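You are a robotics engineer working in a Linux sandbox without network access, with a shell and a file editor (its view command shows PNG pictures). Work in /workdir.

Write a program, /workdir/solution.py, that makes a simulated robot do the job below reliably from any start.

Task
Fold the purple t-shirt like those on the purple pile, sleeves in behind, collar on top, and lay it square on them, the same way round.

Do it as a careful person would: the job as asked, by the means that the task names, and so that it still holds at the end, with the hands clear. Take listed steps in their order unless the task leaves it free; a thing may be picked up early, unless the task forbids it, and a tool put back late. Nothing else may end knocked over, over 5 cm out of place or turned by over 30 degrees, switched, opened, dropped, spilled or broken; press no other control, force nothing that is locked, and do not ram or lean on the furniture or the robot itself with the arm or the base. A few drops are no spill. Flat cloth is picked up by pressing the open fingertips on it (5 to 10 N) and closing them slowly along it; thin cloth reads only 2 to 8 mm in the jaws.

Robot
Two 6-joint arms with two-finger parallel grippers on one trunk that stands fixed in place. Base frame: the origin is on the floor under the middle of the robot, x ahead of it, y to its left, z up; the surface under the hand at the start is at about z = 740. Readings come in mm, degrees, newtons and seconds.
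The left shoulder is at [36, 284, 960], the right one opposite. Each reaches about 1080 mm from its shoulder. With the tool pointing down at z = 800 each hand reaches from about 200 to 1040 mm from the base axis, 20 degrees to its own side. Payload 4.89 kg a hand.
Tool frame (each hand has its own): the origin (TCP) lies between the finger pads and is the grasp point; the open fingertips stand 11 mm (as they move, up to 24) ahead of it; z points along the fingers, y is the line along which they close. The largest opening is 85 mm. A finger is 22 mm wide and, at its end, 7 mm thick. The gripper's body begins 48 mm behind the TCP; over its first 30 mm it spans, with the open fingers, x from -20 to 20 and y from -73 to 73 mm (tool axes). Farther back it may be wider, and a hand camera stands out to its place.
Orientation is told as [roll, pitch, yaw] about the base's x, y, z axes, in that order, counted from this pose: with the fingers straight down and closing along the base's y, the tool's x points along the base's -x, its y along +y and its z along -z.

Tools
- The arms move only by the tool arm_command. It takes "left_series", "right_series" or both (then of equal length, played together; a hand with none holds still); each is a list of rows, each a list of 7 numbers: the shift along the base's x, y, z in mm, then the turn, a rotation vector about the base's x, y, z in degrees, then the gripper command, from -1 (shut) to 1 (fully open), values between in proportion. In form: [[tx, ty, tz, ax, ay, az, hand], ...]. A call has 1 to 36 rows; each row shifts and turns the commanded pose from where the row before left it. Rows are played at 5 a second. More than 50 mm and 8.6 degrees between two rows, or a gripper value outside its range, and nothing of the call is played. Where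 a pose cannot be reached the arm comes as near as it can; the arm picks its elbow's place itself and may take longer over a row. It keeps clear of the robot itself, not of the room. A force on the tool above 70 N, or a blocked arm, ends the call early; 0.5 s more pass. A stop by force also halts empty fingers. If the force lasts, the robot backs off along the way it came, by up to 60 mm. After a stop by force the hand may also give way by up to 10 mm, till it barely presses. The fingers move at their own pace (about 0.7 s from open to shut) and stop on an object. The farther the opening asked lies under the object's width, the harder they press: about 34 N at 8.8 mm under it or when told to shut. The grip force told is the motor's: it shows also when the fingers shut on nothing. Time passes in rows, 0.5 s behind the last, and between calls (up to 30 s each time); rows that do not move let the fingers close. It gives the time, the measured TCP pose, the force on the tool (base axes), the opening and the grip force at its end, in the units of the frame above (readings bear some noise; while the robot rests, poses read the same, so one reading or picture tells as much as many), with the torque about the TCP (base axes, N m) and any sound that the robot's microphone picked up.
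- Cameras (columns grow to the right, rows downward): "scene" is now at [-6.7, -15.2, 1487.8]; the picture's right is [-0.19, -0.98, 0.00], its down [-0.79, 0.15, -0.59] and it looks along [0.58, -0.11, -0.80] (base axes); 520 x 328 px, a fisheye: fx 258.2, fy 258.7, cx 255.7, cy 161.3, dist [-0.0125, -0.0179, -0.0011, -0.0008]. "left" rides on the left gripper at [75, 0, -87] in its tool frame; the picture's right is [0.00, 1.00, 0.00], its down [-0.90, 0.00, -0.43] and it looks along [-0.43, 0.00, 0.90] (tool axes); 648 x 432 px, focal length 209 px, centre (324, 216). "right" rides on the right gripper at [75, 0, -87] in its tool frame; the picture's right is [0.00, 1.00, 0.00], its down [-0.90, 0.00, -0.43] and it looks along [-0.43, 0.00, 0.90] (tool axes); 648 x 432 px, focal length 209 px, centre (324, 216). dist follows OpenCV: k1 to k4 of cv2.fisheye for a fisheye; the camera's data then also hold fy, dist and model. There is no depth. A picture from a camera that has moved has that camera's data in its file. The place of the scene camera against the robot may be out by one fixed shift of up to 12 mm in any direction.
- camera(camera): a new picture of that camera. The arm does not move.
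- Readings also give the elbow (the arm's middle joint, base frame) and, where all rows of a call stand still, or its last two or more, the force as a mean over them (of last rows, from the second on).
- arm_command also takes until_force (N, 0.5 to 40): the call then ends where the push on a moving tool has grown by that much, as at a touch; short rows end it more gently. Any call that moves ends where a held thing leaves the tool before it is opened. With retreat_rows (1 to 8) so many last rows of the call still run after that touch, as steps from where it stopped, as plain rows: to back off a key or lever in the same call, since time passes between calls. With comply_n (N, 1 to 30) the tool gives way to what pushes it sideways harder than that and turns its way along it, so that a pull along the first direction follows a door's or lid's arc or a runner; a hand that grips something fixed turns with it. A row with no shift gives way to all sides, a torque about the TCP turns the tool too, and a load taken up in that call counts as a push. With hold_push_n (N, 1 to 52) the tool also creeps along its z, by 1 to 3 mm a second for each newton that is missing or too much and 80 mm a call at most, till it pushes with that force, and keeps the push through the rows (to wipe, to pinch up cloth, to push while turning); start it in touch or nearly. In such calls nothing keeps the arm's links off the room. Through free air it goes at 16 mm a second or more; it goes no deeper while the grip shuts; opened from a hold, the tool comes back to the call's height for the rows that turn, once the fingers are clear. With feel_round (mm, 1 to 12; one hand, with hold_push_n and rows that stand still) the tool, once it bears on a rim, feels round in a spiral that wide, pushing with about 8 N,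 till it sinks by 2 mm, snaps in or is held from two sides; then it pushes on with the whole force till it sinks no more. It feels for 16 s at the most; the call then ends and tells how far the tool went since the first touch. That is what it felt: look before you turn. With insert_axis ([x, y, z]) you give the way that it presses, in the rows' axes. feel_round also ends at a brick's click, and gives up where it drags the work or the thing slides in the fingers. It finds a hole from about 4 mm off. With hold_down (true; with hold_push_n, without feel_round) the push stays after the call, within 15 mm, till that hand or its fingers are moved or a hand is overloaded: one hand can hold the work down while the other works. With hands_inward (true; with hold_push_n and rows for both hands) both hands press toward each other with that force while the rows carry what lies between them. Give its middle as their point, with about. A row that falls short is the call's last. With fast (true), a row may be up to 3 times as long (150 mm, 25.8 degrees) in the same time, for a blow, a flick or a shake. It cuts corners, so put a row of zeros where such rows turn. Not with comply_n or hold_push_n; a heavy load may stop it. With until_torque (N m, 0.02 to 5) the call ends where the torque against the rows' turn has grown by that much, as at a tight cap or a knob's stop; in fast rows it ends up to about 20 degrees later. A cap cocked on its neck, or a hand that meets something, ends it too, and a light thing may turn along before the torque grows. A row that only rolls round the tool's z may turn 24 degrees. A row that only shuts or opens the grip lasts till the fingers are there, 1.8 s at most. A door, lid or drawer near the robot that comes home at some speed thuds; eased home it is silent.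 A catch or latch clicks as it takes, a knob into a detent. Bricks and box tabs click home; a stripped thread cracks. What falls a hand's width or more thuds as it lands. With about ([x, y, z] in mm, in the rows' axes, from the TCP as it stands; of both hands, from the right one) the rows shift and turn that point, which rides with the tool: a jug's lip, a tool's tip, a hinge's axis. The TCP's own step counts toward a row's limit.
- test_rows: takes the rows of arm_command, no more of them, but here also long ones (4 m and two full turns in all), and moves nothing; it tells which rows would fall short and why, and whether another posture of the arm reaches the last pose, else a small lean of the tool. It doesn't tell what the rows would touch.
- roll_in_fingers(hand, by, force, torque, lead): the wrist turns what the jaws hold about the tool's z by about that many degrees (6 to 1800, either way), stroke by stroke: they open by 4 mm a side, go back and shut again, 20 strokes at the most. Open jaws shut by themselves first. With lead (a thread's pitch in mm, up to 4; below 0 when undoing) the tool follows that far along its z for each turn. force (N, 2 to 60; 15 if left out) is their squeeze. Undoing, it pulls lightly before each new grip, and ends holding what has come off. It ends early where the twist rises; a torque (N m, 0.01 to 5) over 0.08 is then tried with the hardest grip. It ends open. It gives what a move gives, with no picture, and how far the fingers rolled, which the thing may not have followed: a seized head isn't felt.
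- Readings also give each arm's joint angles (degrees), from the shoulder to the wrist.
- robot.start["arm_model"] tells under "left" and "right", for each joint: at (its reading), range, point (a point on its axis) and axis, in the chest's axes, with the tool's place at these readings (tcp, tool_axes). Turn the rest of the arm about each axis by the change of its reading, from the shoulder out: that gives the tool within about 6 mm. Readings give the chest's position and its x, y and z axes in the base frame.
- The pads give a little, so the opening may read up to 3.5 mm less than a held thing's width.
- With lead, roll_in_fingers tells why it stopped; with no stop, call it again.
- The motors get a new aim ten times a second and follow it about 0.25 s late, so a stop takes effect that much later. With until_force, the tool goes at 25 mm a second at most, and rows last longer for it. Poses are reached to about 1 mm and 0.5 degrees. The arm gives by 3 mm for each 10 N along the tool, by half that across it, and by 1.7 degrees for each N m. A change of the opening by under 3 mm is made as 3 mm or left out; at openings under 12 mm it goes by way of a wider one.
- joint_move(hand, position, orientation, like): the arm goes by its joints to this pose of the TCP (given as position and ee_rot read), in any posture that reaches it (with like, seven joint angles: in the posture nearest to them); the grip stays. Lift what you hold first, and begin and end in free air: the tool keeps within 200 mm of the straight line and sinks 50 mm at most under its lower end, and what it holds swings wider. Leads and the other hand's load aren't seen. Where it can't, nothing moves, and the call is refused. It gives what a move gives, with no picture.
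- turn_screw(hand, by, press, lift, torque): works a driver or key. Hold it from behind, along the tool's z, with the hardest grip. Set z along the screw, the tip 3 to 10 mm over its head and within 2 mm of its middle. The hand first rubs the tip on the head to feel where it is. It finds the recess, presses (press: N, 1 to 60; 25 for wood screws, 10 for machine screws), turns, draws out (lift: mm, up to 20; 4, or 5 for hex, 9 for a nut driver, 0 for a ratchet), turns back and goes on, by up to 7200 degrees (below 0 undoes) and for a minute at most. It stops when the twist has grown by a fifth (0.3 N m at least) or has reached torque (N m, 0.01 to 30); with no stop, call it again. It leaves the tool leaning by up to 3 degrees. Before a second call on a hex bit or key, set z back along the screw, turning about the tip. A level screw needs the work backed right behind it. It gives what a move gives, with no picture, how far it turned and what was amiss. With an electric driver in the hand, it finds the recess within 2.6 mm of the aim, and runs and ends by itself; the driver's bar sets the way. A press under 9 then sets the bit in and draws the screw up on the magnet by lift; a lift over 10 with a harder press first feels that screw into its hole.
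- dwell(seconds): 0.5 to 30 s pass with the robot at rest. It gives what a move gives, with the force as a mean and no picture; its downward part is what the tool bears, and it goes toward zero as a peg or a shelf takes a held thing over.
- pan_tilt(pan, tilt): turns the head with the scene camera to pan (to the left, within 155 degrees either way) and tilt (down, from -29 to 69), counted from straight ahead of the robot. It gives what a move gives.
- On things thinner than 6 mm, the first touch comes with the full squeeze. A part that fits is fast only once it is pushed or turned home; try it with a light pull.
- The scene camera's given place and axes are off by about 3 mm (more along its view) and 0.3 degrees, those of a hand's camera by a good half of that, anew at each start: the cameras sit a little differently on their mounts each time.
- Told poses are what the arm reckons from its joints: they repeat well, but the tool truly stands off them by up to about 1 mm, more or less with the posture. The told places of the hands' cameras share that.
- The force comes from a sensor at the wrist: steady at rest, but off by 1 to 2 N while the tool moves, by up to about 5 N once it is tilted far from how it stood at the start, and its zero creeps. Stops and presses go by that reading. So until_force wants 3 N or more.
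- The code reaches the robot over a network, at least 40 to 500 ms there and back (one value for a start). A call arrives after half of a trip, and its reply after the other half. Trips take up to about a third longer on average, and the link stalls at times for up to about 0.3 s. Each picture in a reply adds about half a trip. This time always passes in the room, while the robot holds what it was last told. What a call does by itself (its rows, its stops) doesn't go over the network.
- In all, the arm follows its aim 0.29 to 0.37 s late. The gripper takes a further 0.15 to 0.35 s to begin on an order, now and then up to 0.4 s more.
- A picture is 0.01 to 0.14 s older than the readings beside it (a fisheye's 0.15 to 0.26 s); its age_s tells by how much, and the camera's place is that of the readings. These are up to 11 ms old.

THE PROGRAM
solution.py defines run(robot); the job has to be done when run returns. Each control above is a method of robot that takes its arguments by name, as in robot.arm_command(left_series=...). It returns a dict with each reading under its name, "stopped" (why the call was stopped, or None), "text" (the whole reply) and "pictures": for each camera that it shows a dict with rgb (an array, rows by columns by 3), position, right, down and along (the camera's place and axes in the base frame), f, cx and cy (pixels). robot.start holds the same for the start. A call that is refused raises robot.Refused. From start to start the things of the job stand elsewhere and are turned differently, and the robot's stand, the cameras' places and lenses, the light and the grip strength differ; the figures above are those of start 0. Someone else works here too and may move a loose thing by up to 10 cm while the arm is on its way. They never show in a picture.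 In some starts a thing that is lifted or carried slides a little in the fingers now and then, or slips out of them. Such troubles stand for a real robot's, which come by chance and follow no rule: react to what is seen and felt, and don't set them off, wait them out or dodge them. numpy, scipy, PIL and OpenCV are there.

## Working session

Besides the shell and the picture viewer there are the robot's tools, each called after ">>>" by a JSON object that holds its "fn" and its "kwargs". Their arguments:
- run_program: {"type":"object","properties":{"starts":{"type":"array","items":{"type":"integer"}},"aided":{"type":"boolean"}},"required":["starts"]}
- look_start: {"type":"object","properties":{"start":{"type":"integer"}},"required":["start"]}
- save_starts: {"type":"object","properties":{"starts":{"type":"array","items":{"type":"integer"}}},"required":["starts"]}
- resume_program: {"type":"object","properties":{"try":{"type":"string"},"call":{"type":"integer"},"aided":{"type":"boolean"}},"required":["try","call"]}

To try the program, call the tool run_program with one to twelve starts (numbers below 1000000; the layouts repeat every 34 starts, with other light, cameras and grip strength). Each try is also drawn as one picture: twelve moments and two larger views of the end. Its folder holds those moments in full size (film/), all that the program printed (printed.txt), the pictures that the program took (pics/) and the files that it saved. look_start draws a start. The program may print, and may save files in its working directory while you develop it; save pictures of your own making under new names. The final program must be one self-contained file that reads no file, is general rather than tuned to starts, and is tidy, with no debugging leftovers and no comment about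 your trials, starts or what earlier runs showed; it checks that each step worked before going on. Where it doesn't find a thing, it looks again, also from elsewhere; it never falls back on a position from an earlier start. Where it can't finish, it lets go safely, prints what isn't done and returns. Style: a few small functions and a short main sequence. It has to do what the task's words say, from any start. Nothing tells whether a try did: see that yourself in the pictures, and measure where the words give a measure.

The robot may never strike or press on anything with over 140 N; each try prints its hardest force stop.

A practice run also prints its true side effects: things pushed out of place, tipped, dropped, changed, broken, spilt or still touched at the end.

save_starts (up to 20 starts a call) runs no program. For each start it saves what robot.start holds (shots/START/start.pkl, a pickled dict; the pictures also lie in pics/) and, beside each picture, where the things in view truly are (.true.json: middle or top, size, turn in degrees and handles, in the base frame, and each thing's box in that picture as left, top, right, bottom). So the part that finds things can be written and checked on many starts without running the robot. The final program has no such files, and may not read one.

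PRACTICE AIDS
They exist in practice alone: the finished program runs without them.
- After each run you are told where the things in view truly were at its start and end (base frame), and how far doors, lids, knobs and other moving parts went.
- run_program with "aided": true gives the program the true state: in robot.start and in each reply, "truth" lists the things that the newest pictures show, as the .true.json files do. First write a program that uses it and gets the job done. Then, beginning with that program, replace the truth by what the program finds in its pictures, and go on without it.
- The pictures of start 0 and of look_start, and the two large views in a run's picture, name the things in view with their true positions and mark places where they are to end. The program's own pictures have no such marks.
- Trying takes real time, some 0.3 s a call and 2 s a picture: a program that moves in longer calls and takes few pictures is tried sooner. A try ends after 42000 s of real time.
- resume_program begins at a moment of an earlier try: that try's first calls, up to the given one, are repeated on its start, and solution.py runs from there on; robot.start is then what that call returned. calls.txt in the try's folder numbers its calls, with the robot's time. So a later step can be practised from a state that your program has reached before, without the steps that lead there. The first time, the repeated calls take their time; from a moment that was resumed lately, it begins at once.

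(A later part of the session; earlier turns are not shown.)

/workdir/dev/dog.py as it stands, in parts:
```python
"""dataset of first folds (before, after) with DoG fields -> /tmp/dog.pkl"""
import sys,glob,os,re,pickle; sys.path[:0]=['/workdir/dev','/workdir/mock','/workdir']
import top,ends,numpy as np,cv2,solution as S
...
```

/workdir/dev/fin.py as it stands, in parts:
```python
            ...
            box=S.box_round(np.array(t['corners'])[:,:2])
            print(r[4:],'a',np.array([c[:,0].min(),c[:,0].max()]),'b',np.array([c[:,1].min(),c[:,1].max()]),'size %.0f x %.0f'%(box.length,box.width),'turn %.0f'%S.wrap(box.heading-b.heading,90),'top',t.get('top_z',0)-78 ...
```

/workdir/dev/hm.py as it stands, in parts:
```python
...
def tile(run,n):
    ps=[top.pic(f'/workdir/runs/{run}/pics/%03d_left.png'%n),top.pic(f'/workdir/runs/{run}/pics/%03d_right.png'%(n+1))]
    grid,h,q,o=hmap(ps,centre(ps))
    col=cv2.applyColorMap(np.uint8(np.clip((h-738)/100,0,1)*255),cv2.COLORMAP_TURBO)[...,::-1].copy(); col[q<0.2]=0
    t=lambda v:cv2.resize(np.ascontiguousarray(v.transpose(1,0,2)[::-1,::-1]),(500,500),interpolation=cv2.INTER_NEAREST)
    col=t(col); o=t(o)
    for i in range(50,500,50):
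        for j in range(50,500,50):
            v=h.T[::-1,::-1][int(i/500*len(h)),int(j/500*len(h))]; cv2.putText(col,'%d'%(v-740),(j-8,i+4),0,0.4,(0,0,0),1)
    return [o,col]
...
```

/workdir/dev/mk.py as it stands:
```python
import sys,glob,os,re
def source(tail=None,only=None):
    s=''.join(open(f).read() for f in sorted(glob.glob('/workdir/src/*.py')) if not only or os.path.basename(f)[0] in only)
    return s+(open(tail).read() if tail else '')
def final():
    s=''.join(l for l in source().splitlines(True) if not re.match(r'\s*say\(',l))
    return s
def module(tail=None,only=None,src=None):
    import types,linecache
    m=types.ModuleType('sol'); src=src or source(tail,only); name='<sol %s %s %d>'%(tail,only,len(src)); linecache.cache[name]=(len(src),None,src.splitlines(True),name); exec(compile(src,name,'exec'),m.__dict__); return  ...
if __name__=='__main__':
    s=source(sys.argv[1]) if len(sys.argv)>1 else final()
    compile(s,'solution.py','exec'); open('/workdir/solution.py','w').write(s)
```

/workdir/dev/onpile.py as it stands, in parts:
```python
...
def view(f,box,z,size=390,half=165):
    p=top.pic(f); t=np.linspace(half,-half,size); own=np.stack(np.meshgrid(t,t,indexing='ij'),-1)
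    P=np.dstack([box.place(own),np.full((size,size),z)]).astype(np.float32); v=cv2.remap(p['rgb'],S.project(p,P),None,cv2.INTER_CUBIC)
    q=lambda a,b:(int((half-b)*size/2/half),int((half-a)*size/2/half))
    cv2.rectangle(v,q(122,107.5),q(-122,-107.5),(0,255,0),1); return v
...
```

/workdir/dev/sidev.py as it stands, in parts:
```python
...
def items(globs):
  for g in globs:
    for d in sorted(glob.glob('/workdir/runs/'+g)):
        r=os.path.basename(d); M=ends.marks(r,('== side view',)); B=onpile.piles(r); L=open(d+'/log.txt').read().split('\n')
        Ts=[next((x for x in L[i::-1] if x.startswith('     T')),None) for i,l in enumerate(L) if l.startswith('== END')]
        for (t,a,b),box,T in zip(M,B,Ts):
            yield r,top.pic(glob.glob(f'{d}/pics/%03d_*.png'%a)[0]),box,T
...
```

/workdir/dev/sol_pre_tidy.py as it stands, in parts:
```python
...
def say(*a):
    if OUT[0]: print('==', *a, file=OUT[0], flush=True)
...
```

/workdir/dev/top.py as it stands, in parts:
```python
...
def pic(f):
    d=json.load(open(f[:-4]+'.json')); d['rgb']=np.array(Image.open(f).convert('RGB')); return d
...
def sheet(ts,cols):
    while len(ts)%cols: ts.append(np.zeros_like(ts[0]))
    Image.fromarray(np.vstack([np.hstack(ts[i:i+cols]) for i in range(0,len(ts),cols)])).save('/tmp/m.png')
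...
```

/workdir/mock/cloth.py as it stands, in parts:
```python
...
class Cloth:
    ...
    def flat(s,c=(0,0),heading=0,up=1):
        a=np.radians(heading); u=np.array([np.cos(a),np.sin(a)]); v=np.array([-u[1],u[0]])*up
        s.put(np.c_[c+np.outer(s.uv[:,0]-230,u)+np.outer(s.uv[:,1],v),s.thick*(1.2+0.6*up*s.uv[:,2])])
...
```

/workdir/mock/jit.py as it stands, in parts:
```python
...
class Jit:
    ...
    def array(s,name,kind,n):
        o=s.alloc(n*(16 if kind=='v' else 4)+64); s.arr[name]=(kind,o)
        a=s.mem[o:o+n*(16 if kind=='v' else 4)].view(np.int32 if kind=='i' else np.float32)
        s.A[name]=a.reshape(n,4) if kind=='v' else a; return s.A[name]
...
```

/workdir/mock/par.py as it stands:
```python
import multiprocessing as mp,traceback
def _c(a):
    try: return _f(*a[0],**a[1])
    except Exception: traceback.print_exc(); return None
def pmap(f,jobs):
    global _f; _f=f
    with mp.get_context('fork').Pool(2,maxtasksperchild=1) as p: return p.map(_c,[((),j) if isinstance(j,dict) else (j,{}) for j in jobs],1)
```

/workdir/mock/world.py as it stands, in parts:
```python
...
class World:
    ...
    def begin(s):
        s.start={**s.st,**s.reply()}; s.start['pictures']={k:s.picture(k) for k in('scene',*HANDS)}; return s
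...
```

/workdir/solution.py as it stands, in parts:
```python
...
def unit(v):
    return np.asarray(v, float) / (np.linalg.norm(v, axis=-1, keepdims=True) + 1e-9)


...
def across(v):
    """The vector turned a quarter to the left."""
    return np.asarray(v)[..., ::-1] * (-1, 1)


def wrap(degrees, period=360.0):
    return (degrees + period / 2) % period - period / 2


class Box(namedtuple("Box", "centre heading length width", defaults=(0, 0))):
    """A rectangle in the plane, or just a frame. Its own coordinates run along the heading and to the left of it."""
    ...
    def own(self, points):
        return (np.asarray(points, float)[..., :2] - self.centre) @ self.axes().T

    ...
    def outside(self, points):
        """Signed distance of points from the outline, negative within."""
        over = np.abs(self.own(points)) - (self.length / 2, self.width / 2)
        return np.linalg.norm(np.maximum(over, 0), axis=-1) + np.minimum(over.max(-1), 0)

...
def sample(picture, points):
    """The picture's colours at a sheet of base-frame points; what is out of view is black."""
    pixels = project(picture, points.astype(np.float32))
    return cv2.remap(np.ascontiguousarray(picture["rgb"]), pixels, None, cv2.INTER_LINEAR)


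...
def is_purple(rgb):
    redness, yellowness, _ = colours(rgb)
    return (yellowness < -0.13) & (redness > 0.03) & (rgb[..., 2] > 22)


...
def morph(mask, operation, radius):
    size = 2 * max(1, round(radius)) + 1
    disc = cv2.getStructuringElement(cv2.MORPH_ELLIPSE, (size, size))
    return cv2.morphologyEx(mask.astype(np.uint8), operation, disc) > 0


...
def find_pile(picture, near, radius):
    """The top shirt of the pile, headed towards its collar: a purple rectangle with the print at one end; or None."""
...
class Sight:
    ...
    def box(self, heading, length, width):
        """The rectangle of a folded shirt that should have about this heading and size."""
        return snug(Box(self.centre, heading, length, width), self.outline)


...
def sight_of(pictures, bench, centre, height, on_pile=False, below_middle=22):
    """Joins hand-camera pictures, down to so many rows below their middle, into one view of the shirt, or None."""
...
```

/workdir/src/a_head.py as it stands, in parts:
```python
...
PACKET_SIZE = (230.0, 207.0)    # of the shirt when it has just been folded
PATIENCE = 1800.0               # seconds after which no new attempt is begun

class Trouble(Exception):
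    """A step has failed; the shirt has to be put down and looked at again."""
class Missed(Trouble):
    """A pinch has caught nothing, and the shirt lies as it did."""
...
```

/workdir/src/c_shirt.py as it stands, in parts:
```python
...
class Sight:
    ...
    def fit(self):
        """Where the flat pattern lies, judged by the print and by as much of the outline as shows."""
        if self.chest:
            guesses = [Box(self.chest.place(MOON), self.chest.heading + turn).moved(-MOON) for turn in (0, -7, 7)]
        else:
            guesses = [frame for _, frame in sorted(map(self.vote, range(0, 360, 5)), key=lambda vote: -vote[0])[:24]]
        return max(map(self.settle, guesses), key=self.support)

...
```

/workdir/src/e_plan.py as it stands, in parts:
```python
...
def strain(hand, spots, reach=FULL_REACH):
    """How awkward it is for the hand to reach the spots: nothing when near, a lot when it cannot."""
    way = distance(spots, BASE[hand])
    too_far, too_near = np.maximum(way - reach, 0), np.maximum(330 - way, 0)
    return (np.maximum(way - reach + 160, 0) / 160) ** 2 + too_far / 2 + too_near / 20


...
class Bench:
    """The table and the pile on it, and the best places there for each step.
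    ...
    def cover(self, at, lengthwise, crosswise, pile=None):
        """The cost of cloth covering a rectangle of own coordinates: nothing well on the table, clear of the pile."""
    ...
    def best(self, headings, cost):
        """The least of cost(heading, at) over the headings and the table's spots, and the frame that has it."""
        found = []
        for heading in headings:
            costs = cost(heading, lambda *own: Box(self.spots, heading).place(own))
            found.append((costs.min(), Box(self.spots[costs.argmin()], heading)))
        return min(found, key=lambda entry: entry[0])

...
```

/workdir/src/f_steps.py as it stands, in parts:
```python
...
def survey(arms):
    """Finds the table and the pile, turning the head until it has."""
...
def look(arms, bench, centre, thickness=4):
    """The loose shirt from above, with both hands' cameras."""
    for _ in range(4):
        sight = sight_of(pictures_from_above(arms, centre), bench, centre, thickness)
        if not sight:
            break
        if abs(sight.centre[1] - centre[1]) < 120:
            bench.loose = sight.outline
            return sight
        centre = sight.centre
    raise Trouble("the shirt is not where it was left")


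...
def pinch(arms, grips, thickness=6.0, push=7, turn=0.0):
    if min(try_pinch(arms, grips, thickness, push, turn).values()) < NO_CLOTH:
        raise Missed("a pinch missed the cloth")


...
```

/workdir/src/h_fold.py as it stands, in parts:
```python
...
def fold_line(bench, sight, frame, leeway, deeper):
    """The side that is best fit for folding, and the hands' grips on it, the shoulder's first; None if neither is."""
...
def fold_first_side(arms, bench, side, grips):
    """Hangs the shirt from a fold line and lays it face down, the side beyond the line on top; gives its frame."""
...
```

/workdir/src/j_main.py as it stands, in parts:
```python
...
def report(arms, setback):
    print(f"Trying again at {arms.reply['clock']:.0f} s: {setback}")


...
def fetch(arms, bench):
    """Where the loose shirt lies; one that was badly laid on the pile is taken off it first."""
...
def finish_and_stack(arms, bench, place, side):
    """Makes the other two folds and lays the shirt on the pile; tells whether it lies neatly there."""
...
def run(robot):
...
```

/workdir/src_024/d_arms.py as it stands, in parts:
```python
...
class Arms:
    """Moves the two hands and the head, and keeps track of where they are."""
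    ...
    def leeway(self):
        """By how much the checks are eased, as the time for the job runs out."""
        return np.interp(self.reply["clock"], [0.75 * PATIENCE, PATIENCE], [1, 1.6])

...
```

```bash
cd /workdir && grep "     T" runs/024_start288/log.txt | tail -1; cat runs/024_start288/printed.txt | tail -20; cat > /tmp/smoke.py <<'EOF'
import sys;sys.path.insert(0,'/workdir/mock')
from full import *
def go(n):
    src=mk.final().replace('raise Trouble(','print(').replace('raise Missed(','print(')
    S=mk.module(src=src)
    W=World(n,1); B=S.Bench(W.table,W.pile)
    _,F=B.best([170],lambda h,at:10*B.cover(at,(-230,230),(-250,250))+S.strain('left',at(0,0),900)+S.strain('right',at(0,0),1000)); W.c.flat(F.centre,170,1); W.c.run(.3)
    W.begin(); arms=S.Arms(W); b=S.survey(arms); s=S.look(arms,b,S.fetch(arms,b))
    line=S.fold_line(b,s,s.fit(),1,0); p=S.fold_first_side(arms,b,*line)
    try: print(S.finish_and_stack(arms,b,p,line[0]))
    except S.GiveUp as e: print(e)
    S.report(arms,S.Trouble('x')); print(S.fetch(arms,b))
    print(n,W.t,W.notes)
pmap(go,[(0,),(2,)])
EOF
timeout 550 python3 /tmp/smoke.py
```

```text
     T 716 -47 793 | 704 -142 789 | 667 -52 794 | 628 -101 808 N 720 -75 784 {'centre': [624.0, -64.0, 794.0], 'corners': [[509.0, -160.0, 788.0], [731.0, -169.0, 792.0], [745.0, 11.0, 784.0], [526.0, 52.0, 788.0]], 'top_z': 817.0, 'lies_open': 0.27}
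the shirt is not folded square
Trying again at 96 s: the shirt lies on the pile, but a part sticks out and it is bunched up
False
Trying again at 96 s: x
[604.49631822 190.94018992]
2 122.13999999999284 [(44.2, 'hands collide -0'), (49.2, 'hands collide -13'), (54.3, 'hands collide -15'), (80.9, 'hands collide -17'), (85.9, 'hands collide -17')]
the shirt is not folded square
Trying again at 94 s: the shirt lies on the pile, but its collar is out of place and a part sticks out and it is bunched up
False
Trying again at 94 s: x
the cloth slipped
[564.49631822 100.05981008]
0 142.03999999999886 [(62.8, 'pulling hard right 9'), (77.7, 'hands collide -17'), (82.7, 'hands collide -17'), (104.9, 'missed pinch left'), (114.8, 'missed pinch left'), (120.2, 'missed pinch left'), (125.9, 'missed pinch left')]
```

```bash
cd /workdir && sed -i 's/^PATIENCE = 1800.0 /PATIENCE = 1500.0 /' src/a_head.py && python3 dev/mk.py && cp solution.py dev/sol_025.py && grep -c "say(" solution.py; grep -n "^PATIENCE" solution.py; python3 -c "import solution"
```

```text
0
24:PATIENCE = 1500.0               # seconds after which no new attempt is begun
```

>>> {"fn": "run_program", "kwargs": {"starts": [400,401,402,403,404,405,406,407,408,409,410,411]}}

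```text
start 400: the program ran to its end; ended at 201 s after 80 calls; force stops 0; side effects: none; picture: runs/025_start400/film.png
truly, at the start (base frame, mm): purple t-shirt middle [421.0, 61.0, 766.0], its own corners (two of the hem, then the upper outer ends) [[330.0, 105.0, 742.0], [453.0, -7.0, 742.0], [470.0, 15.0, 756.0], [395.0, 135.0, 741.0]], the middle of its top edge [531.0, 3.0, 748.0], 20% lying open; folded purple t-shirt middle [447.0, -252.0, 771.0], turned -103.0 degrees; folded purple t-shirt middle [457.0, -255.0, 750.0], turned -106.0 degrees
truly, at the end (base frame, mm): purple t-shirt middle [438.0, -254.0, 793.0], its own corners (two of the hem, then the upper outer ends) [[539.0, -240.0, 789.0], [518.0, -353.0, 791.0], [447.0, -235.0, 786.0], [453.0, -295.0, 792.0]], the middle of its top edge [544.0, -302.0, 783.0], 28% lying open

start 401: the program ran to its end; ended at 352 s after 129 calls; force stops 0; side effects: none; picture: runs/025_start401/film.png
truly, at the start (base frame, mm): purple t-shirt middle [491.0, 140.0, 766.0], its own corners (two of the hem, then the upper outer ends) [[411.0, 201.0, 742.0], [508.0, 66.0, 742.0], [530.0, 84.0, 756.0], [481.0, 217.0, 741.0]], the middle of its top edge [586.0, 59.0, 748.0], 20% lying open; folded purple t-shirt middle [573.0, -173.0, 771.0], turned -96.0 degrees; folded purple t-shirt middle [582.0, -176.0, 750.0], turned -99.0 degrees
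truly, at the end (base frame, mm): purple t-shirt middle [563.0, -173.0, 795.0], its own corners (two of the hem, then the upper outer ends) [[662.0, -109.0, 789.0], [619.0, -266.0, 783.0], [533.0, -188.0, 787.0], [577.0, -199.0, 801.0]], the middle of its top edge [686.0, -222.0, 783.0], 29% lying open
Trying again at 121 s: the open side does not lie flat

start 402: the program ran to its end; ended at 1490 s after 539 calls; force stops 0; side effects: none; picture: runs/025_start402/film.png
truly, at the start (base frame, mm): purple t-shirt middle [821.0, -16.0, 766.0], its own corners (two of the hem, then the upper outer ends) [[778.0, 75.0, 742.0], [803.0, -90.0, 742.0], [830.0, -84.0, 756.0], [847.0, 57.0, 741.0]], the middle of its top edge [869.0, -132.0, 748.0], 20% lying open; folded purple t-shirt middle [585.0, -243.0, 771.0], turned -143.0 degrees; folded purple t-shirt middle [589.0, -253.0, 750.0], turned -146.0 degrees
truly, at the end (base frame, mm): purple t-shirt middle [599.0, -220.0, 796.0], its own corners (two of the hem, then the upper outer ends) [[701.0, -272.0, 793.0], [558.0, -325.0, 790.0], [623.0, -230.0, 801.0], [598.0, -206.0, 786.0]], the middle of its top edge [606.0, -334.0, 783.0], 28% lying open
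Trying again at 294 s: the shirt lies on the pile, but a part sticks out
Trying again at 643 s: the shirt lies on the pile, but it is bunched up
Trying again at 696 s: a pinch missed the cloth

start 403: the program ran to its end; ended at 299 s after 122 calls; force stops 0; side effects: none; picture: runs/025_start403/film.png
truly, at the start (base frame, mm): purple t-shirt middle [493.0, 203.0, 766.0], its own corners (two of the hem, then the upper outer ends) [[411.0, 260.0, 742.0], [515.0, 130.0, 742.0], [535.0, 148.0, 756.0], [480.0, 280.0, 741.0]], the middle of its top edge [593.0, 127.0, 748.0], 20% lying open; folded purple t-shirt middle [399.0, -122.0, 771.0], turned -92.0 degrees; folded purple t-shirt middle [408.0, -120.0, 750.0], turned -94.0 degrees
truly, at the end (base frame, mm): purple t-shirt middle [387.0, -125.0, 793.0], its own corners (two of the hem, then the upper outer ends) [[486.0, -103.0, 792.0], [478.0, -211.0, 792.0], [409.0, -121.0, 786.0], [393.0, -170.0, 792.0]], the middle of its top edge [493.0, -140.0, 783.0], 29% lying open
Trying again at 124 s: the cloth slipped, or a hand was stopped

start 404: the program ran to its end; ended at 250 s after 91 calls; force stops 0; side effects: none; picture: runs/025_start404/film.png
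truly, at the start (base frame, mm): purple t-shirt middle [396.0, 16.0, 766.0], its own corners (two of the hem, then the upper outer ends) [[326.0, 88.0, 742.0], [403.0, -59.0, 742.0], [427.0, -45.0, 756.0], [397.0, 94.0, 741.0]], the middle of its top edge [479.0, -77.0, 748.0], 20% lying open; folded purple t-shirt middle [499.0, -325.0, 771.0], turned -83.0 degrees; folded purple t-shirt middle [511.0, -315.0, 750.0], turned -85.0 degrees
truly, at the end (base frame, mm): purple t-shirt middle [493.0, -320.0, 793.0], its own corners (two of the hem, then the upper outer ends) [[601.0, -276.0, 787.0], [592.0, -394.0, 785.0], [501.0, -305.0, 786.0], [504.0, -358.0, 793.0]], the middle of its top edge [613.0, -312.0, 783.0], 28% lying open; folded purple t-shirt middle [499.0, -325.0, 771.0], turned -83.0 degrees

start 405: the program ran to its end; ended at 905 s after 355 calls; force stops 0; side effects: none; picture: runs/025_start405/film.png
truly, at the start (base frame, mm): purple t-shirt middle [660.0, -75.0, 766.0], its own corners (two of the hem, then the upper outer ends) [[561.0, -57.0, 742.0], [709.0, -133.0, 742.0], [720.0, -107.0, 756.0], [616.0, -11.0, 741.0]], the middle of its top edge [782.0, -103.0, 748.0], 20% lying open; folded purple t-shirt middle [655.0, -340.0, 771.0], turned -95.0 degrees; folded purple t-shirt middle [664.0, -341.0, 750.0], turned -98.0 degrees
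truly, at the end (base frame, mm): purple t-shirt middle [650.0, -338.0, 792.0], its own corners (two of the hem, then the upper outer ends) [[766.0, -274.0, 788.0], [737.0, -397.0, 788.0], [676.0, -317.0, 793.0], [661.0, -344.0, 786.0]], the middle of its top edge [764.0, -359.0, 783.0], 30% lying open
Trying again at 153 s: the shirt is not folded square
Trying again at 434 s: the shirt is not folded square
Trying again at 659 s: the shirt is not folded square

start 406: the program ran to its end; ended at 1359 s after 513 calls; force stops 0; side effects: none; picture: runs/025_start406/film.png
truly, at the start (base frame, mm): purple t-shirt middle [707.0, -307.0, 766.0], its own corners (two of the hem, then the upper outer ends) [[657.0, -220.0, 742.0], [695.0, -381.0, 742.0], [721.0, -374.0, 756.0], [728.0, -231.0, 741.0]], the middle of its top edge [764.0, -418.0, 748.0], 20% lying open; folded purple t-shirt middle [453.0, -485.0, 771.0], turned -128.0 degrees; folded purple t-shirt middle [468.0, -486.0, 750.0], turned -131.0 degrees
truly, at the end (base frame, mm): purple t-shirt middle [437.0, -481.0, 795.0], its own corners (two of the hem, then the upper outer ends) [[555.0, -505.0, 786.0], [440.0, -585.0, 783.0], [431.0, -463.0, 789.0], [449.0, -526.0, 797.0]], the middle of its top edge [510.0, -556.0, 801.0], 26% lying open; folded purple t-shirt middle [441.0, -491.0, 771.0], turned -127.0 degrees; folded purple t-shirt middle [457.0, -492.0, 750.0], turned -130.0 degrees
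Trying again at 189 s: the shirt is not folded square
Trying again at 324 s: the shirt is not folded square
Trying again at 422 s: the hands were stopped on their way to the cloth
Trying again at 476 s: the cloth slipped
Trying again at 716 s: the open side does not lie flat
Trying again at 928 s: the shirt is not folded square
Trying again at 1070 s: the cloth slipped, or a hand was stopped

start 407: the program ran to its end; ended at 274 s after 103 calls; force stops 0; side effects: none; picture: runs/025_start407/film.png
truly, at the start (base frame, mm): purple t-shirt middle [602.0, 49.0, 766.0], its own corners (two of the hem, then the upper outer ends) [[502.0, 57.0, 742.0], [657.0, -3.0, 742.0], [666.0, 23.0, 756.0], [552.0, 109.0, 741.0]], the middle of its top edge [726.0, 34.0, 748.0], 20% lying open; folded purple t-shirt middle [536.0, -251.0, 771.0], turned -86.0 degrees; folded purple t-shirt middle [548.0, -244.0, 750.0], turned -88.0 degrees
truly, at the end (base frame, mm): purple t-shirt middle [529.0, -258.0, 793.0], its own corners (two of the hem, then the upper outer ends) [[631.0, -163.0, 786.0], [605.0, -302.0, 788.0], [548.0, -234.0, 796.0], [548.0, -278.0, 791.0]], the middle of its top edge [647.0, -247.0, 783.0], 29% lying open

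start 408: the program ran to its end; ended at 231 s after 91 calls; force stops 0; side effects: none; picture: runs/025_start408/film.png
truly, at the start (base frame, mm): purple t-shirt middle [530.0, -15.0, 766.0], its own corners (two of the hem, then the upper outer ends) [[435.0, 20.0, 742.0], [568.0, -80.0, 742.0], [583.0, -57.0, 756.0], [497.0, 57.0, 741.0]], the middle of its top edge [645.0, -64.0, 748.0], 20% lying open; folded purple t-shirt middle [500.0, -315.0, 771.0], turned -76.0 degrees; folded purple t-shirt middle [511.0, -302.0, 750.0], turned -78.0 degrees
truly, at the end (base frame, mm): purple t-shirt middle [495.0, -315.0, 793.0], its own corners (two of the hem, then the upper outer ends) [[590.0, -258.0, 784.0], [601.0, -361.0, 791.0], [517.0, -288.0, 787.0], [524.0, -353.0, 793.0]], the middle of its top edge [618.0, -300.0, 783.0], 29% lying open; folded purple t-shirt middle [500.0, -315.0, 771.0], turned -76.0 degrees

start 409: the program ran to its end; ended at 270 s after 92 calls; force stops 0; side effects: moon tee on the floor; picture: runs/025_start409/film.png
truly, at the start (base frame, mm): purple t-shirt middle [687.0, 4.0, 766.0], its own corners (two of the hem, then the upper outer ends) [[655.0, 100.0, 742.0], [661.0, -66.0, 742.0], [688.0, -64.0, 756.0], [722.0, 74.0, 741.0]], the middle of its top edge [721.0, -116.0, 748.0], 20% lying open; folded purple t-shirt middle [526.0, -178.0, 771.0], turned -129.0 degrees; folded purple t-shirt middle [541.0, -180.0, 750.0], turned -131.0 degrees
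truly, at the end (base frame, mm): purple t-shirt middle [210.0, -88.0, 61.0], its own corners (two of the hem, then the upper outer ends) [[286.0, -115.0, 9.0], [187.0, -121.0, 47.0], [258.0, -13.0, 1.0], [143.0, -94.0, 98.0]], the middle of its top edge [161.0, -4.0, 100.0], 16% lying open
Trying again at 64 s: a pinch missed the cloth
Trying again at 80 s: a pinch missed the cloth
Trying again at 222 s: the cloth slipped, or a hand was stopped
Not done: the loose shirt was not found

start 410: the program ran to its end; ended at 264 s after 92 calls; force stops 0; side effects: none; picture: runs/025_start410/film.png
truly, at the start (base frame, mm): purple t-shirt middle [455.0, 121.0, 766.0], its own corners (two of the hem, then the upper outer ends) [[360.0, 154.0, 742.0], [494.0, 57.0, 742.0], [509.0, 80.0, 756.0], [421.0, 192.0, 741.0]], the middle of its top edge [570.0, 74.0, 748.0], 20% lying open; folded purple t-shirt middle [473.0, -192.0, 771.0], turned -86.0 degrees; folded purple t-shirt middle [484.0, -185.0, 750.0], turned -88.0 degrees
truly, at the end (base frame, mm): purple t-shirt middle [464.0, -187.0, 793.0], its own corners (two of the hem, then the upper outer ends) [[560.0, -158.0, 790.0], [544.0, -269.0, 788.0], [485.0, -165.0, 786.0], [489.0, -231.0, 792.0]], the middle of its top edge [581.0, -190.0, 783.0], 28% lying open

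start 411: the program ran to its end; ended at 371 s after 139 calls; force stops 0; side effects: none; picture: runs/025_start411/film.png
truly, at the start (base frame, mm): purple t-shirt middle [719.0, -363.0, 766.0], its own corners (two of the hem, then the upper outer ends) [[628.0, -319.0, 742.0], [751.0, -431.0, 742.0], [768.0, -410.0, 756.0], [694.0, -289.0, 741.0]], the middle of its top edge [829.0, -423.0, 748.0], 20% lying open
truly, at the end (base frame, mm): purple t-shirt middle [711.0, -669.0, 793.0], its own corners (two of the hem, then the upper outer ends) [[815.0, -608.0, 791.0], [784.0, -723.0, 791.0], [753.0, -647.0, 793.0], [721.0, -693.0, 787.0]], the middle of its top edge [823.0, -660.0, 783.0], 29% lying open
```

```bash
cd /workdir
ls runs/025_start409/pics | tr '\n' ' '; cat runs/025_start409/calls.txt | tr '\n' ';'; cat dev/top.py | head -40; cat dev/sidev.py
```

```text
000_left.json 000_left.png 000_right.json 000_right.png 000_scene.json 000_scene.png 002_scene.json 002_scene.png 006_right.json 006_right.png 007_scene.json 007_scene.png 009_left.json 009_left.png 010_right.json 010_right.png 017_scene.json 017_scene.png 024_left.json 024_left.png 025_right.json 025_right.png 031_scene.json 031_scene.png 033_left.json 033_left.png 034_right.json 034_right.png 041_scene.json 041_scene.png 043_left.json 043_left.png 044_right.json 044_right.png 052_scene.json 052_scene.png 059_left.json 059_left.png 060_right.json 060_right.png 064_right.json 064_right.png 072_right.json 072_right.png 079_scene.json 079_scene.png 085_left.json 085_left.png 086_right.json 086_right.png 093_scene.json 093_scene.png 097_scene.json 097_scene.png 100_scene.json 100_scene.png 103_scene.json 103_scene.png 106_right.json 106_right.png 113_right.json 113_right.png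 1 1.5 s pan_tilt;2 1.7 s camera;3 4.1 s arm_command;4 7.4 s arm_command;5 7.7 s camera;6 24.0 s camera;7 27.5 s arm_command;8 27.7 s camera;9 28.1 s camera;10 32.5 s arm_command;11 36.4 s arm_command;12 40.0 s arm_command;13 42.4 s arm_command;14 42.7 s camera;15 49.5 s arm_command;16 51.6 s arm_command;17 53.1 s arm_command;18 57.4 s arm_command;19 57.7 s camera;20 58.0 s camera;21 62.1 s arm_command;22 64.3 s arm_command;23 66.9 s arm_command;24 68.4 s arm_command;25 68.6 s camera;26 71.7 s arm_command;27 71.9 s camera;28 72.2 s camera;29 76.5 s arm_command;30 80.0 s arm_command;31 82.8 s arm_command;32 84.2 s arm_command;33 84.5 s camera;34 88.0 s arm_command;35 88.2 s camera;36 88.5 s camera;37 92.0 s arm_command;38 98.5 s arm_command;39 103.4 s arm_command;40 108.2 s arm_command;41 108.5 s camera;42 117.0 s arm_command;43 119.5 s arm_command;44 121.0 s arm_command;45 125.9 s arm_command;46 126.2 s camera;47 126.5 s camera;48 130.3 s arm_command;49 132.6 s arm_command;50 132.8 s camera;51 137.8 s arm_command;52 141.9 s arm_command;53 146.2 s arm_command;54 147.8 s arm_command;55 152.1 s arm_command;56 152.4 s camera;57 162.9 s arm_command;58 169.4 s arm_command;59 173.3 s arm_command;60 177.2 s arm_command;61 177.4 s camera;62 184.8 s arm_command;63 186.5 s arm_command;64 188.0 s arm_command;65 192.1 s arm_command;66 192.3 s camera;67 192.7 s camera;68 198.2 s arm_command;69 204.7 s arm_command;70 208.9 s arm_command;71 214.2 s arm_command;72 214.5 s camera;73 222.0 s arm_command;74 223.7 s arm_command;75 225.2 s arm_command;76 225.4 s camera;77 229.5 s arm_command;78 231.2 s pan_tilt;79 231.5 s camera;80 232.7 s arm_command;81 234.9 s pan_tilt;82 235.1 s camera;83 236.4 s arm_command;84 239.7 s arm_command;85 239.9 s camera;86 244.9 s arm_command;87 249.1 s arm_command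;88 253.6 s arm_command;89 255.2 s arm_command;90 259.6 s arm_command;91 259.8 s camera;92 269.6 s arm_command;"""top views of a run: python3 dev/top.py RUN  -> /tmp/m.png (each hand-camera look, rectified)"""
import sys,glob,json,os,re,numpy as np,cv2
from PIL import Image
sys.path.insert(0,'/workdir'); import solution as S
def pic(f):
    d=json.load(open(f[:-4]+'.json')); d['rgb']=np.array(Image.open(f).convert('RGB')); return d
def tiles(run,half=300,step=1.5,last=None):
    fs=sorted(glob.glob(f'/workdir/runs/{run}/pics/*_left.png')); out=[]
    for f in fs[-last:] if last else fs:
        n=int(os.path.basename(f)[:3]); g=f.replace('%03d_left'%n,'%03d_right'%(n+1))
        if not os.path.exists(g): continue
        ps=[pic(f),pic(g)]
        c=np.mean([p['position'][:2] for p in ps],0)
        grid=S.Grid(c,500,5.); m=S.morph(S.is_purple(grid.view(ps[0],750))&S.is_purple(grid.view(ps[1],750)),cv2.MORPH_OPEN,2)
        b=S.blobs(m,50)
        if b: c=grid.points[min(b,key=lambda k:np.linalg.norm(grid.points[k].mean(0)-c))].mean(0)
        grid=S.Grid(c,half,step); z=790 if f==fs[-1] and len(sys.argv)>3 else 748
        vs=[grid.view(p,z) for p in ps]; w=np.linalg.norm(grid.points-ps[0]['position'][:2],axis=-1)<np.linalg.norm(grid.points-ps[1]['position'][:2],axis=-1)
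        v=np.where(w[...,None],vs[0],vs[1]); v=np.ascontiguousarray(v.transpose(1,0,2)[::-1,::-1])
        cv2.putText(v,f'{run} {n}',(4,14),0,0.45,(255,255,255),1); out.append(v)
    return out
def sheet(ts,cols):
    while len(ts)%cols: ts.append(np.zeros_like(ts[0]))
    Image.fromarray(np.vstack([np.hstack(ts[i:i+cols]) for i in range(0,len(ts),cols)])).save('/tmp/m.png')
if __name__=='__main__':
    sheet(tiles(sys.argv[1],step=1.2),3)
"""side views after each END: python3 dev/sidev.py RUNGLOB..."""
import sys,glob,os,re; sys.path[:0]=['/workdir/dev','/workdir']
import top,ends,onpile,numpy as np,cv2,solution as S
def items(globs):
  for g in globs:
    for d in sorted(glob.glob('/workdir/runs/'+g)):
        r=os.path.basename(d); M=ends.marks(r,('== side view',)); B=onpile.piles(r); L=open(d+'/log.txt').read().split('\n')
        Ts=[next((x for x in L[i::-1] if x.startswith('     T')),None) for i,l in enumerate(L) if l.startswith('== END')]
        for (t,a,b),box,T in zip(M,B,Ts):
            yield r,top.pic(glob.glob(f'{d}/pics/%03d_*.png'%a)[0]),box,T
if __name__=='__main__':
    ts=[]
    for r,p,box,T in items(sys.argv[1:]):
        way=S.unit(np.array(p['along'][:2])); h,o=np.mgrid[90:-50:-0.7,180:-180:-0.7]
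        scr=np.dstack([box.centre+o[...,None]*S.across(way),781+h]).astype(np.float32); v=cv2.remap(p['rgb'],S.project(p,scr),None,cv2.INTER_CUBIC)
        n=box.own(np.array(T.split(' N ')[1].split()[:2],float))[0] if T else 0
        cv2.putText(v,'%s nape %.0f view %.0f cam %s z%.0f'%(r[9:],n,S.wrap(S.bearing(way)-box.heading),box.own(np.array(p['position'])).round(),p['position'][2]-781),(4,14),0,0.5,(0,0,0),2); ts.append(v)
    top.sheet(ts,3)
```

View /workdir/runs/025_start409/film.png

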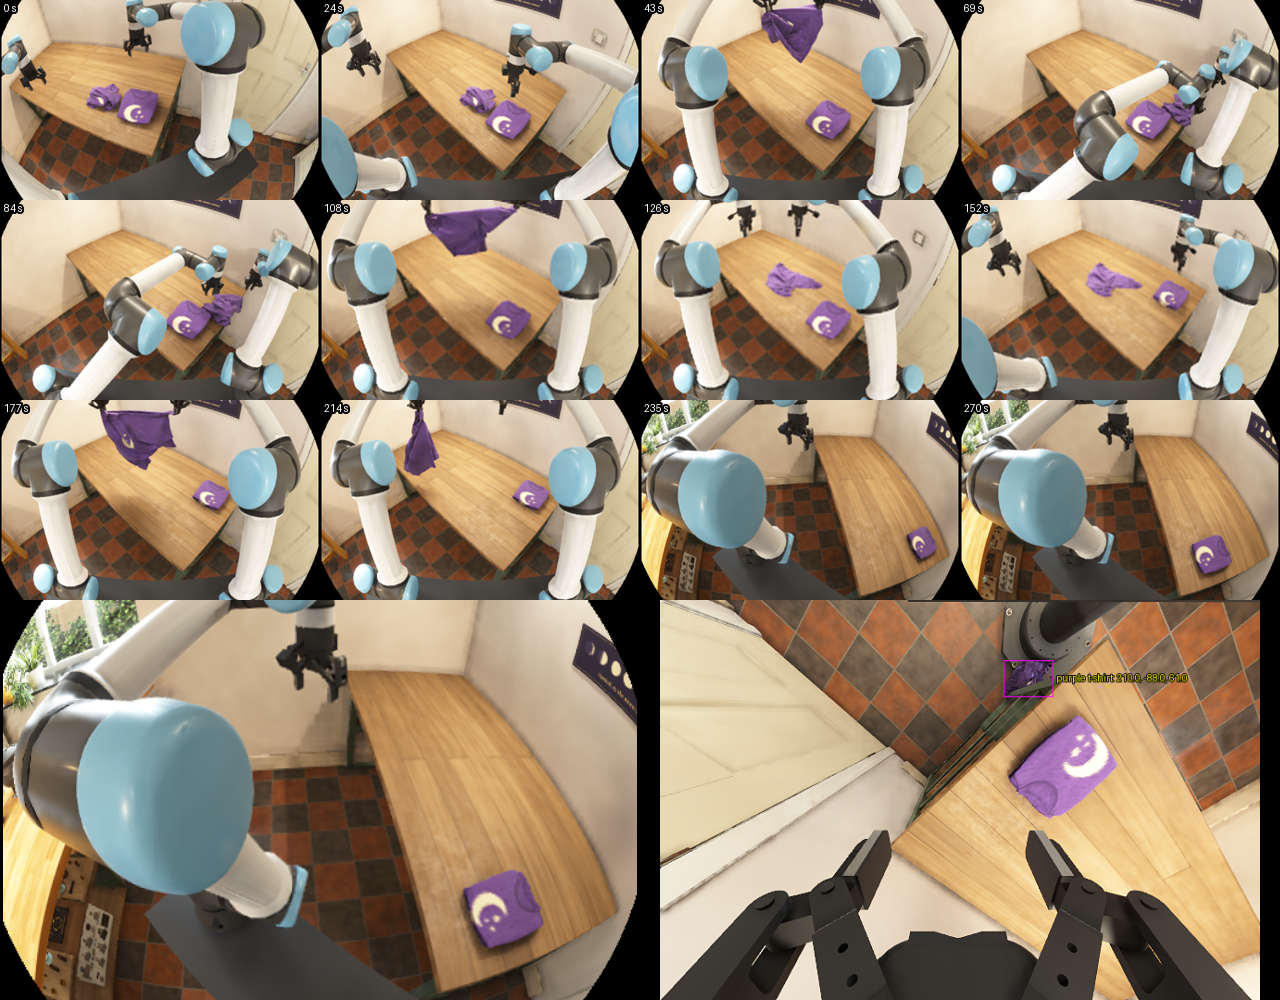

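```bash
cd /workdir && cmp solution.py dev/sol_025.py && echo same && for d in runs/025_*; do echo $d $(date -r $d/calls.txt +%H:%M); done; cat > /tmp/fin25.py <<'EOF'
import sys,glob,os; sys.path[:0]=['/workdir/dev','/workdir']
import top,numpy as np,cv2,solution as S
from onpile import view
np.set_printoptions(suppress=True,precision=0)
T={400:(447,-252,-103,438,-254,544,-302),401:(573,-173,-96,563,-173,686,-222),402:(585,-243,-143,599,-220,606,-334),403:(399,-122,-92,387,-125,493,-140),404:(499,-325,-83,493,-320,613,-312),405:(655,-340,-95,650,-338,764,-359),406:(441,-491,-127,437,-481,510,-556),407:(536,-251,-86,529,-258,647,-247),408:(500,-315,-76,495,-315,618,-300),410:(473,-192,-86,464,-187,581,-190),411:None}
ts=[];ss=[]
for n,t in T.items():
    d=f'runs/025_start{n}/pics'; num=lambda f:int(os.path.basename(f).split('_')[0])
    Ls=sorted(glob.glob(d+'/*_left.png'),key=num); a=Ls[-2]; side=Ls[-1]; b=d+'/%03d_right.png'%(num(a)+1)
    before=max((f for f in glob.glob(d+'/*_right.png') if num(f)<num(a)),key=num); pp=top.pic(before)
    pile=S.find_pile(pp,np.array(pp['position'][:2]),250)
    pa,pb=top.pic(a),top.pic(b)
    s=S.sight_of([pa,pb],type('B',(),dict(pile=pile,table=S.Box(pile.centre,0,900,900))),pile.centre,53,on_pile=True); box=s.box(pile.heading,*S.PACKET_SIZE)
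    p=top.pic(side); way=S.unit(np.array(p['along'][:2])); h,o=np.mgrid[0:100,-150:150:2]
    prof=np.minimum.accumulate(S.morph(S.is_purple(S.sample(p,np.dstack([pile.centre+o[...,None]*S.across(way),781+h]))),cv2.MORPH_CLOSE,8)).sum(0)
    print(n,'size %.0f x %.0f'%box[2:],'off',pile.own(box.centre),'turn %.0f'%S.wrap(box.heading-pile.heading),'sticks out %.0f'%box.outside(s.outline).max(),'beyond pile %.0f'%S.Box(pile.centre,pile.heading,*S.PILE_SIZE).outside(s.outline).max(),'height %.0f'%np.percentile(prof,95),'true nape',S.Box(np.array(t[:2]),t[2]+90).own(t[5:]) if t else '')
    for f in (a,b):
        v=view(f,pile,792,330); cv2.putText(v,str(n),(4,16),0,0.6,(0,0,0),2); ts.append(v)
top.sheet(ts,6)
EOF
rm -f /tmp/m.png; python3 /tmp/fin25.py
```

```text
same
runs/025_start400 00:00
runs/025_start401 00:00
runs/025_start402 00:00
runs/025_start403 00:00
runs/025_start404 00:00
runs/025_start405 00:00
runs/025_start406 00:00
runs/025_start407 00:00
runs/025_start408 00:00
runs/025_start409 00:00
runs/025_start410 00:00
runs/025_start411 00:00
400 size 229 x 221 off [-6. -0.] turn 1 sticks out 8 beyond pile 9 height 36 true nape [106. -27.]
401 size 234 x 227 off [-1.  3.] turn -4 sticks out 12 beyond pile 18 height 43 true nape [118. -37.]
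402 size 243 x 220 off [-7.  8.] turn -3 sticks out 6 beyond pile 15 height 43 true nape [ 85. -38.]
403 size 230 x 230 off [-7. -2.] turn -1 sticks out 8 beyond pile 15 height 36 true nape [ 95. -15.]
404 size 228 x 218 off [-2.  5.] turn -2 sticks out 9 beyond pile 11 height 37 true nape [115.  -1.]
405 size 227 x 226 off [-5.  1.] turn -1 sticks out 9 beyond pile 9 height 35 true nape [110.  -9.]
406 size 237 x 215 off [-3.  5.] turn -2 sticks out 7 beyond pile 9 height 44 true nape [ 94. -10.]
407 size 229 x 235 off [-4. -2.] turn 1 sticks out 9 beyond pile 17 height 37 true nape [111.  -4.]
408 size 233 x 221 off [-1.  3.] turn -1 sticks out 8 beyond pile 9 height 39 true nape [118. -14.]
410 size 228 x 218 off [-7.  5.] turn -2 sticks out 11 beyond pile 13 height 36 true nape [108.  -6.]
411 size 225 x 227 off [-1. -3.] turn 1 sticks out 12 beyond pile 13 height 34 true nape 
```

View /tmp/m.png

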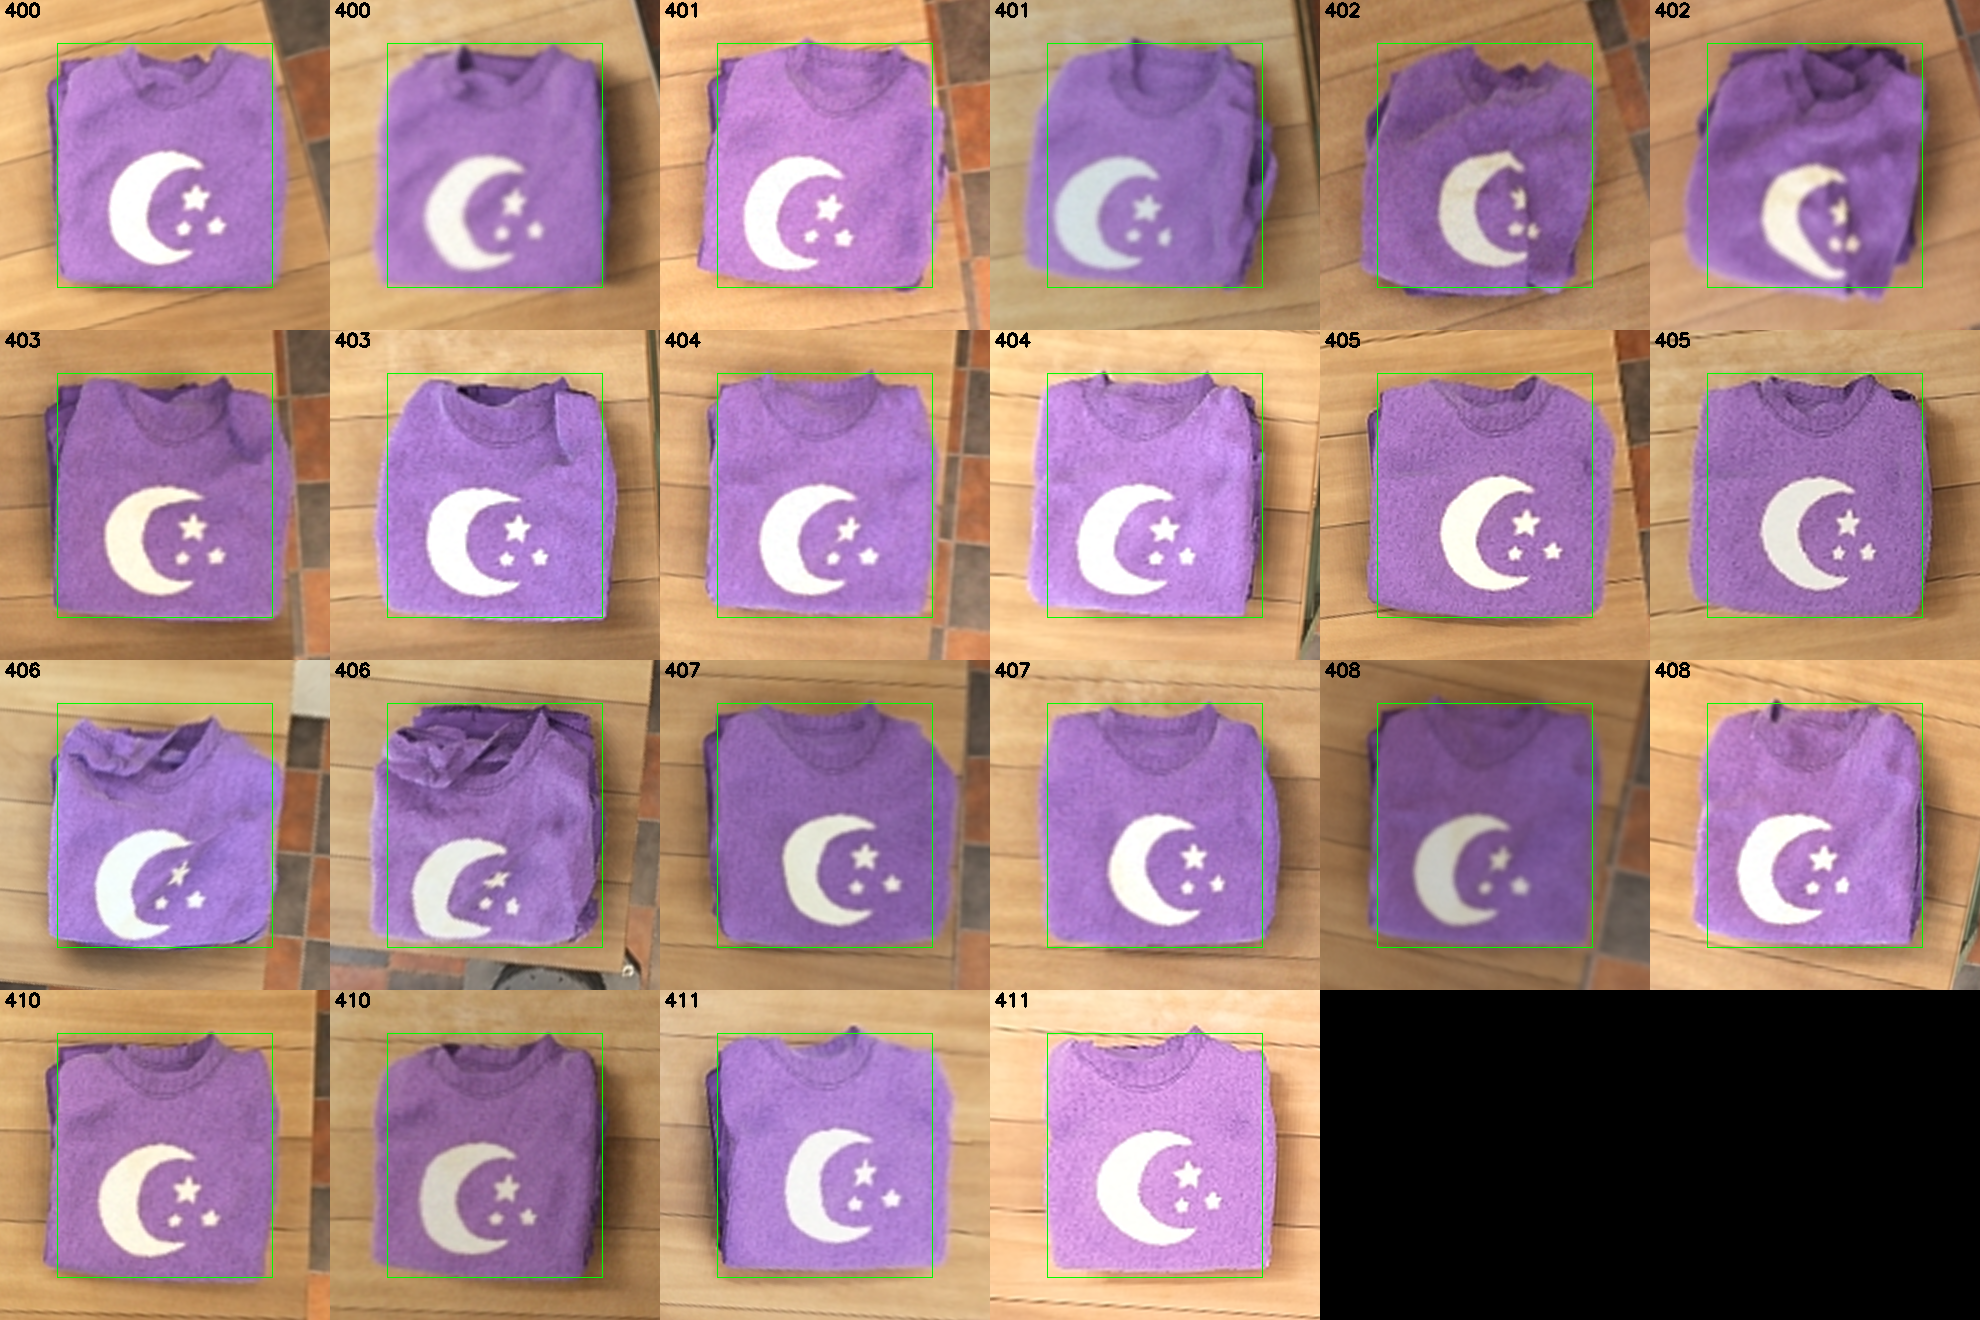

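```bash
cd /workdir
printf 'def run(robot):\n    pass\n' > solution.py
```

```text
(no output)
```

>>> {"fn": "resume_program", "kwargs": {"try": "025_start409", "call": 1}}

```text
start 409: the program ran to its end; ended at 2 s after 0 calls; force stops 0; side effects: none; picture: runs/026_start409/film.png
truly, at the start (base frame, mm): purple t-shirt middle [687.0, 4.0, 766.0], its own corners (two of the hem, then the upper outer ends) [[655.0, 100.0, 742.0], [661.0, -66.0, 742.0], [688.0, -64.0, 756.0], [722.0, 74.0, 741.0]], the middle of its top edge [721.0, -116.0, 748.0], 20% lying open; folded purple t-shirt middle [526.0, -178.0, 771.0], turned -129.0 degrees; folded purple t-shirt middle [541.0, -180.0, 750.0], turned -131.0 degrees
truly, at the end (base frame, mm): purple t-shirt middle [687.0, 4.0, 766.0], its own corners (two of the hem, then the upper outer ends) [[655.0, 100.0, 742.0], [661.0, -66.0, 742.0], [688.0, -64.0, 756.0], [722.0, 74.0, 741.0]], the middle of its top edge [721.0, -116.0, 748.0], 20% lying open; folded purple t-shirt middle [526.0, -178.0, 771.0], turned -129.0 degrees; folded purple t-shirt middle [541.0, -180.0, 750.0], turned -131.0 degrees
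```

```bash
cd /workdir && cp dev/sol_025.py solution.py && cmp solution.py dev/sol_025.py && echo restored
```

```text
restored
```

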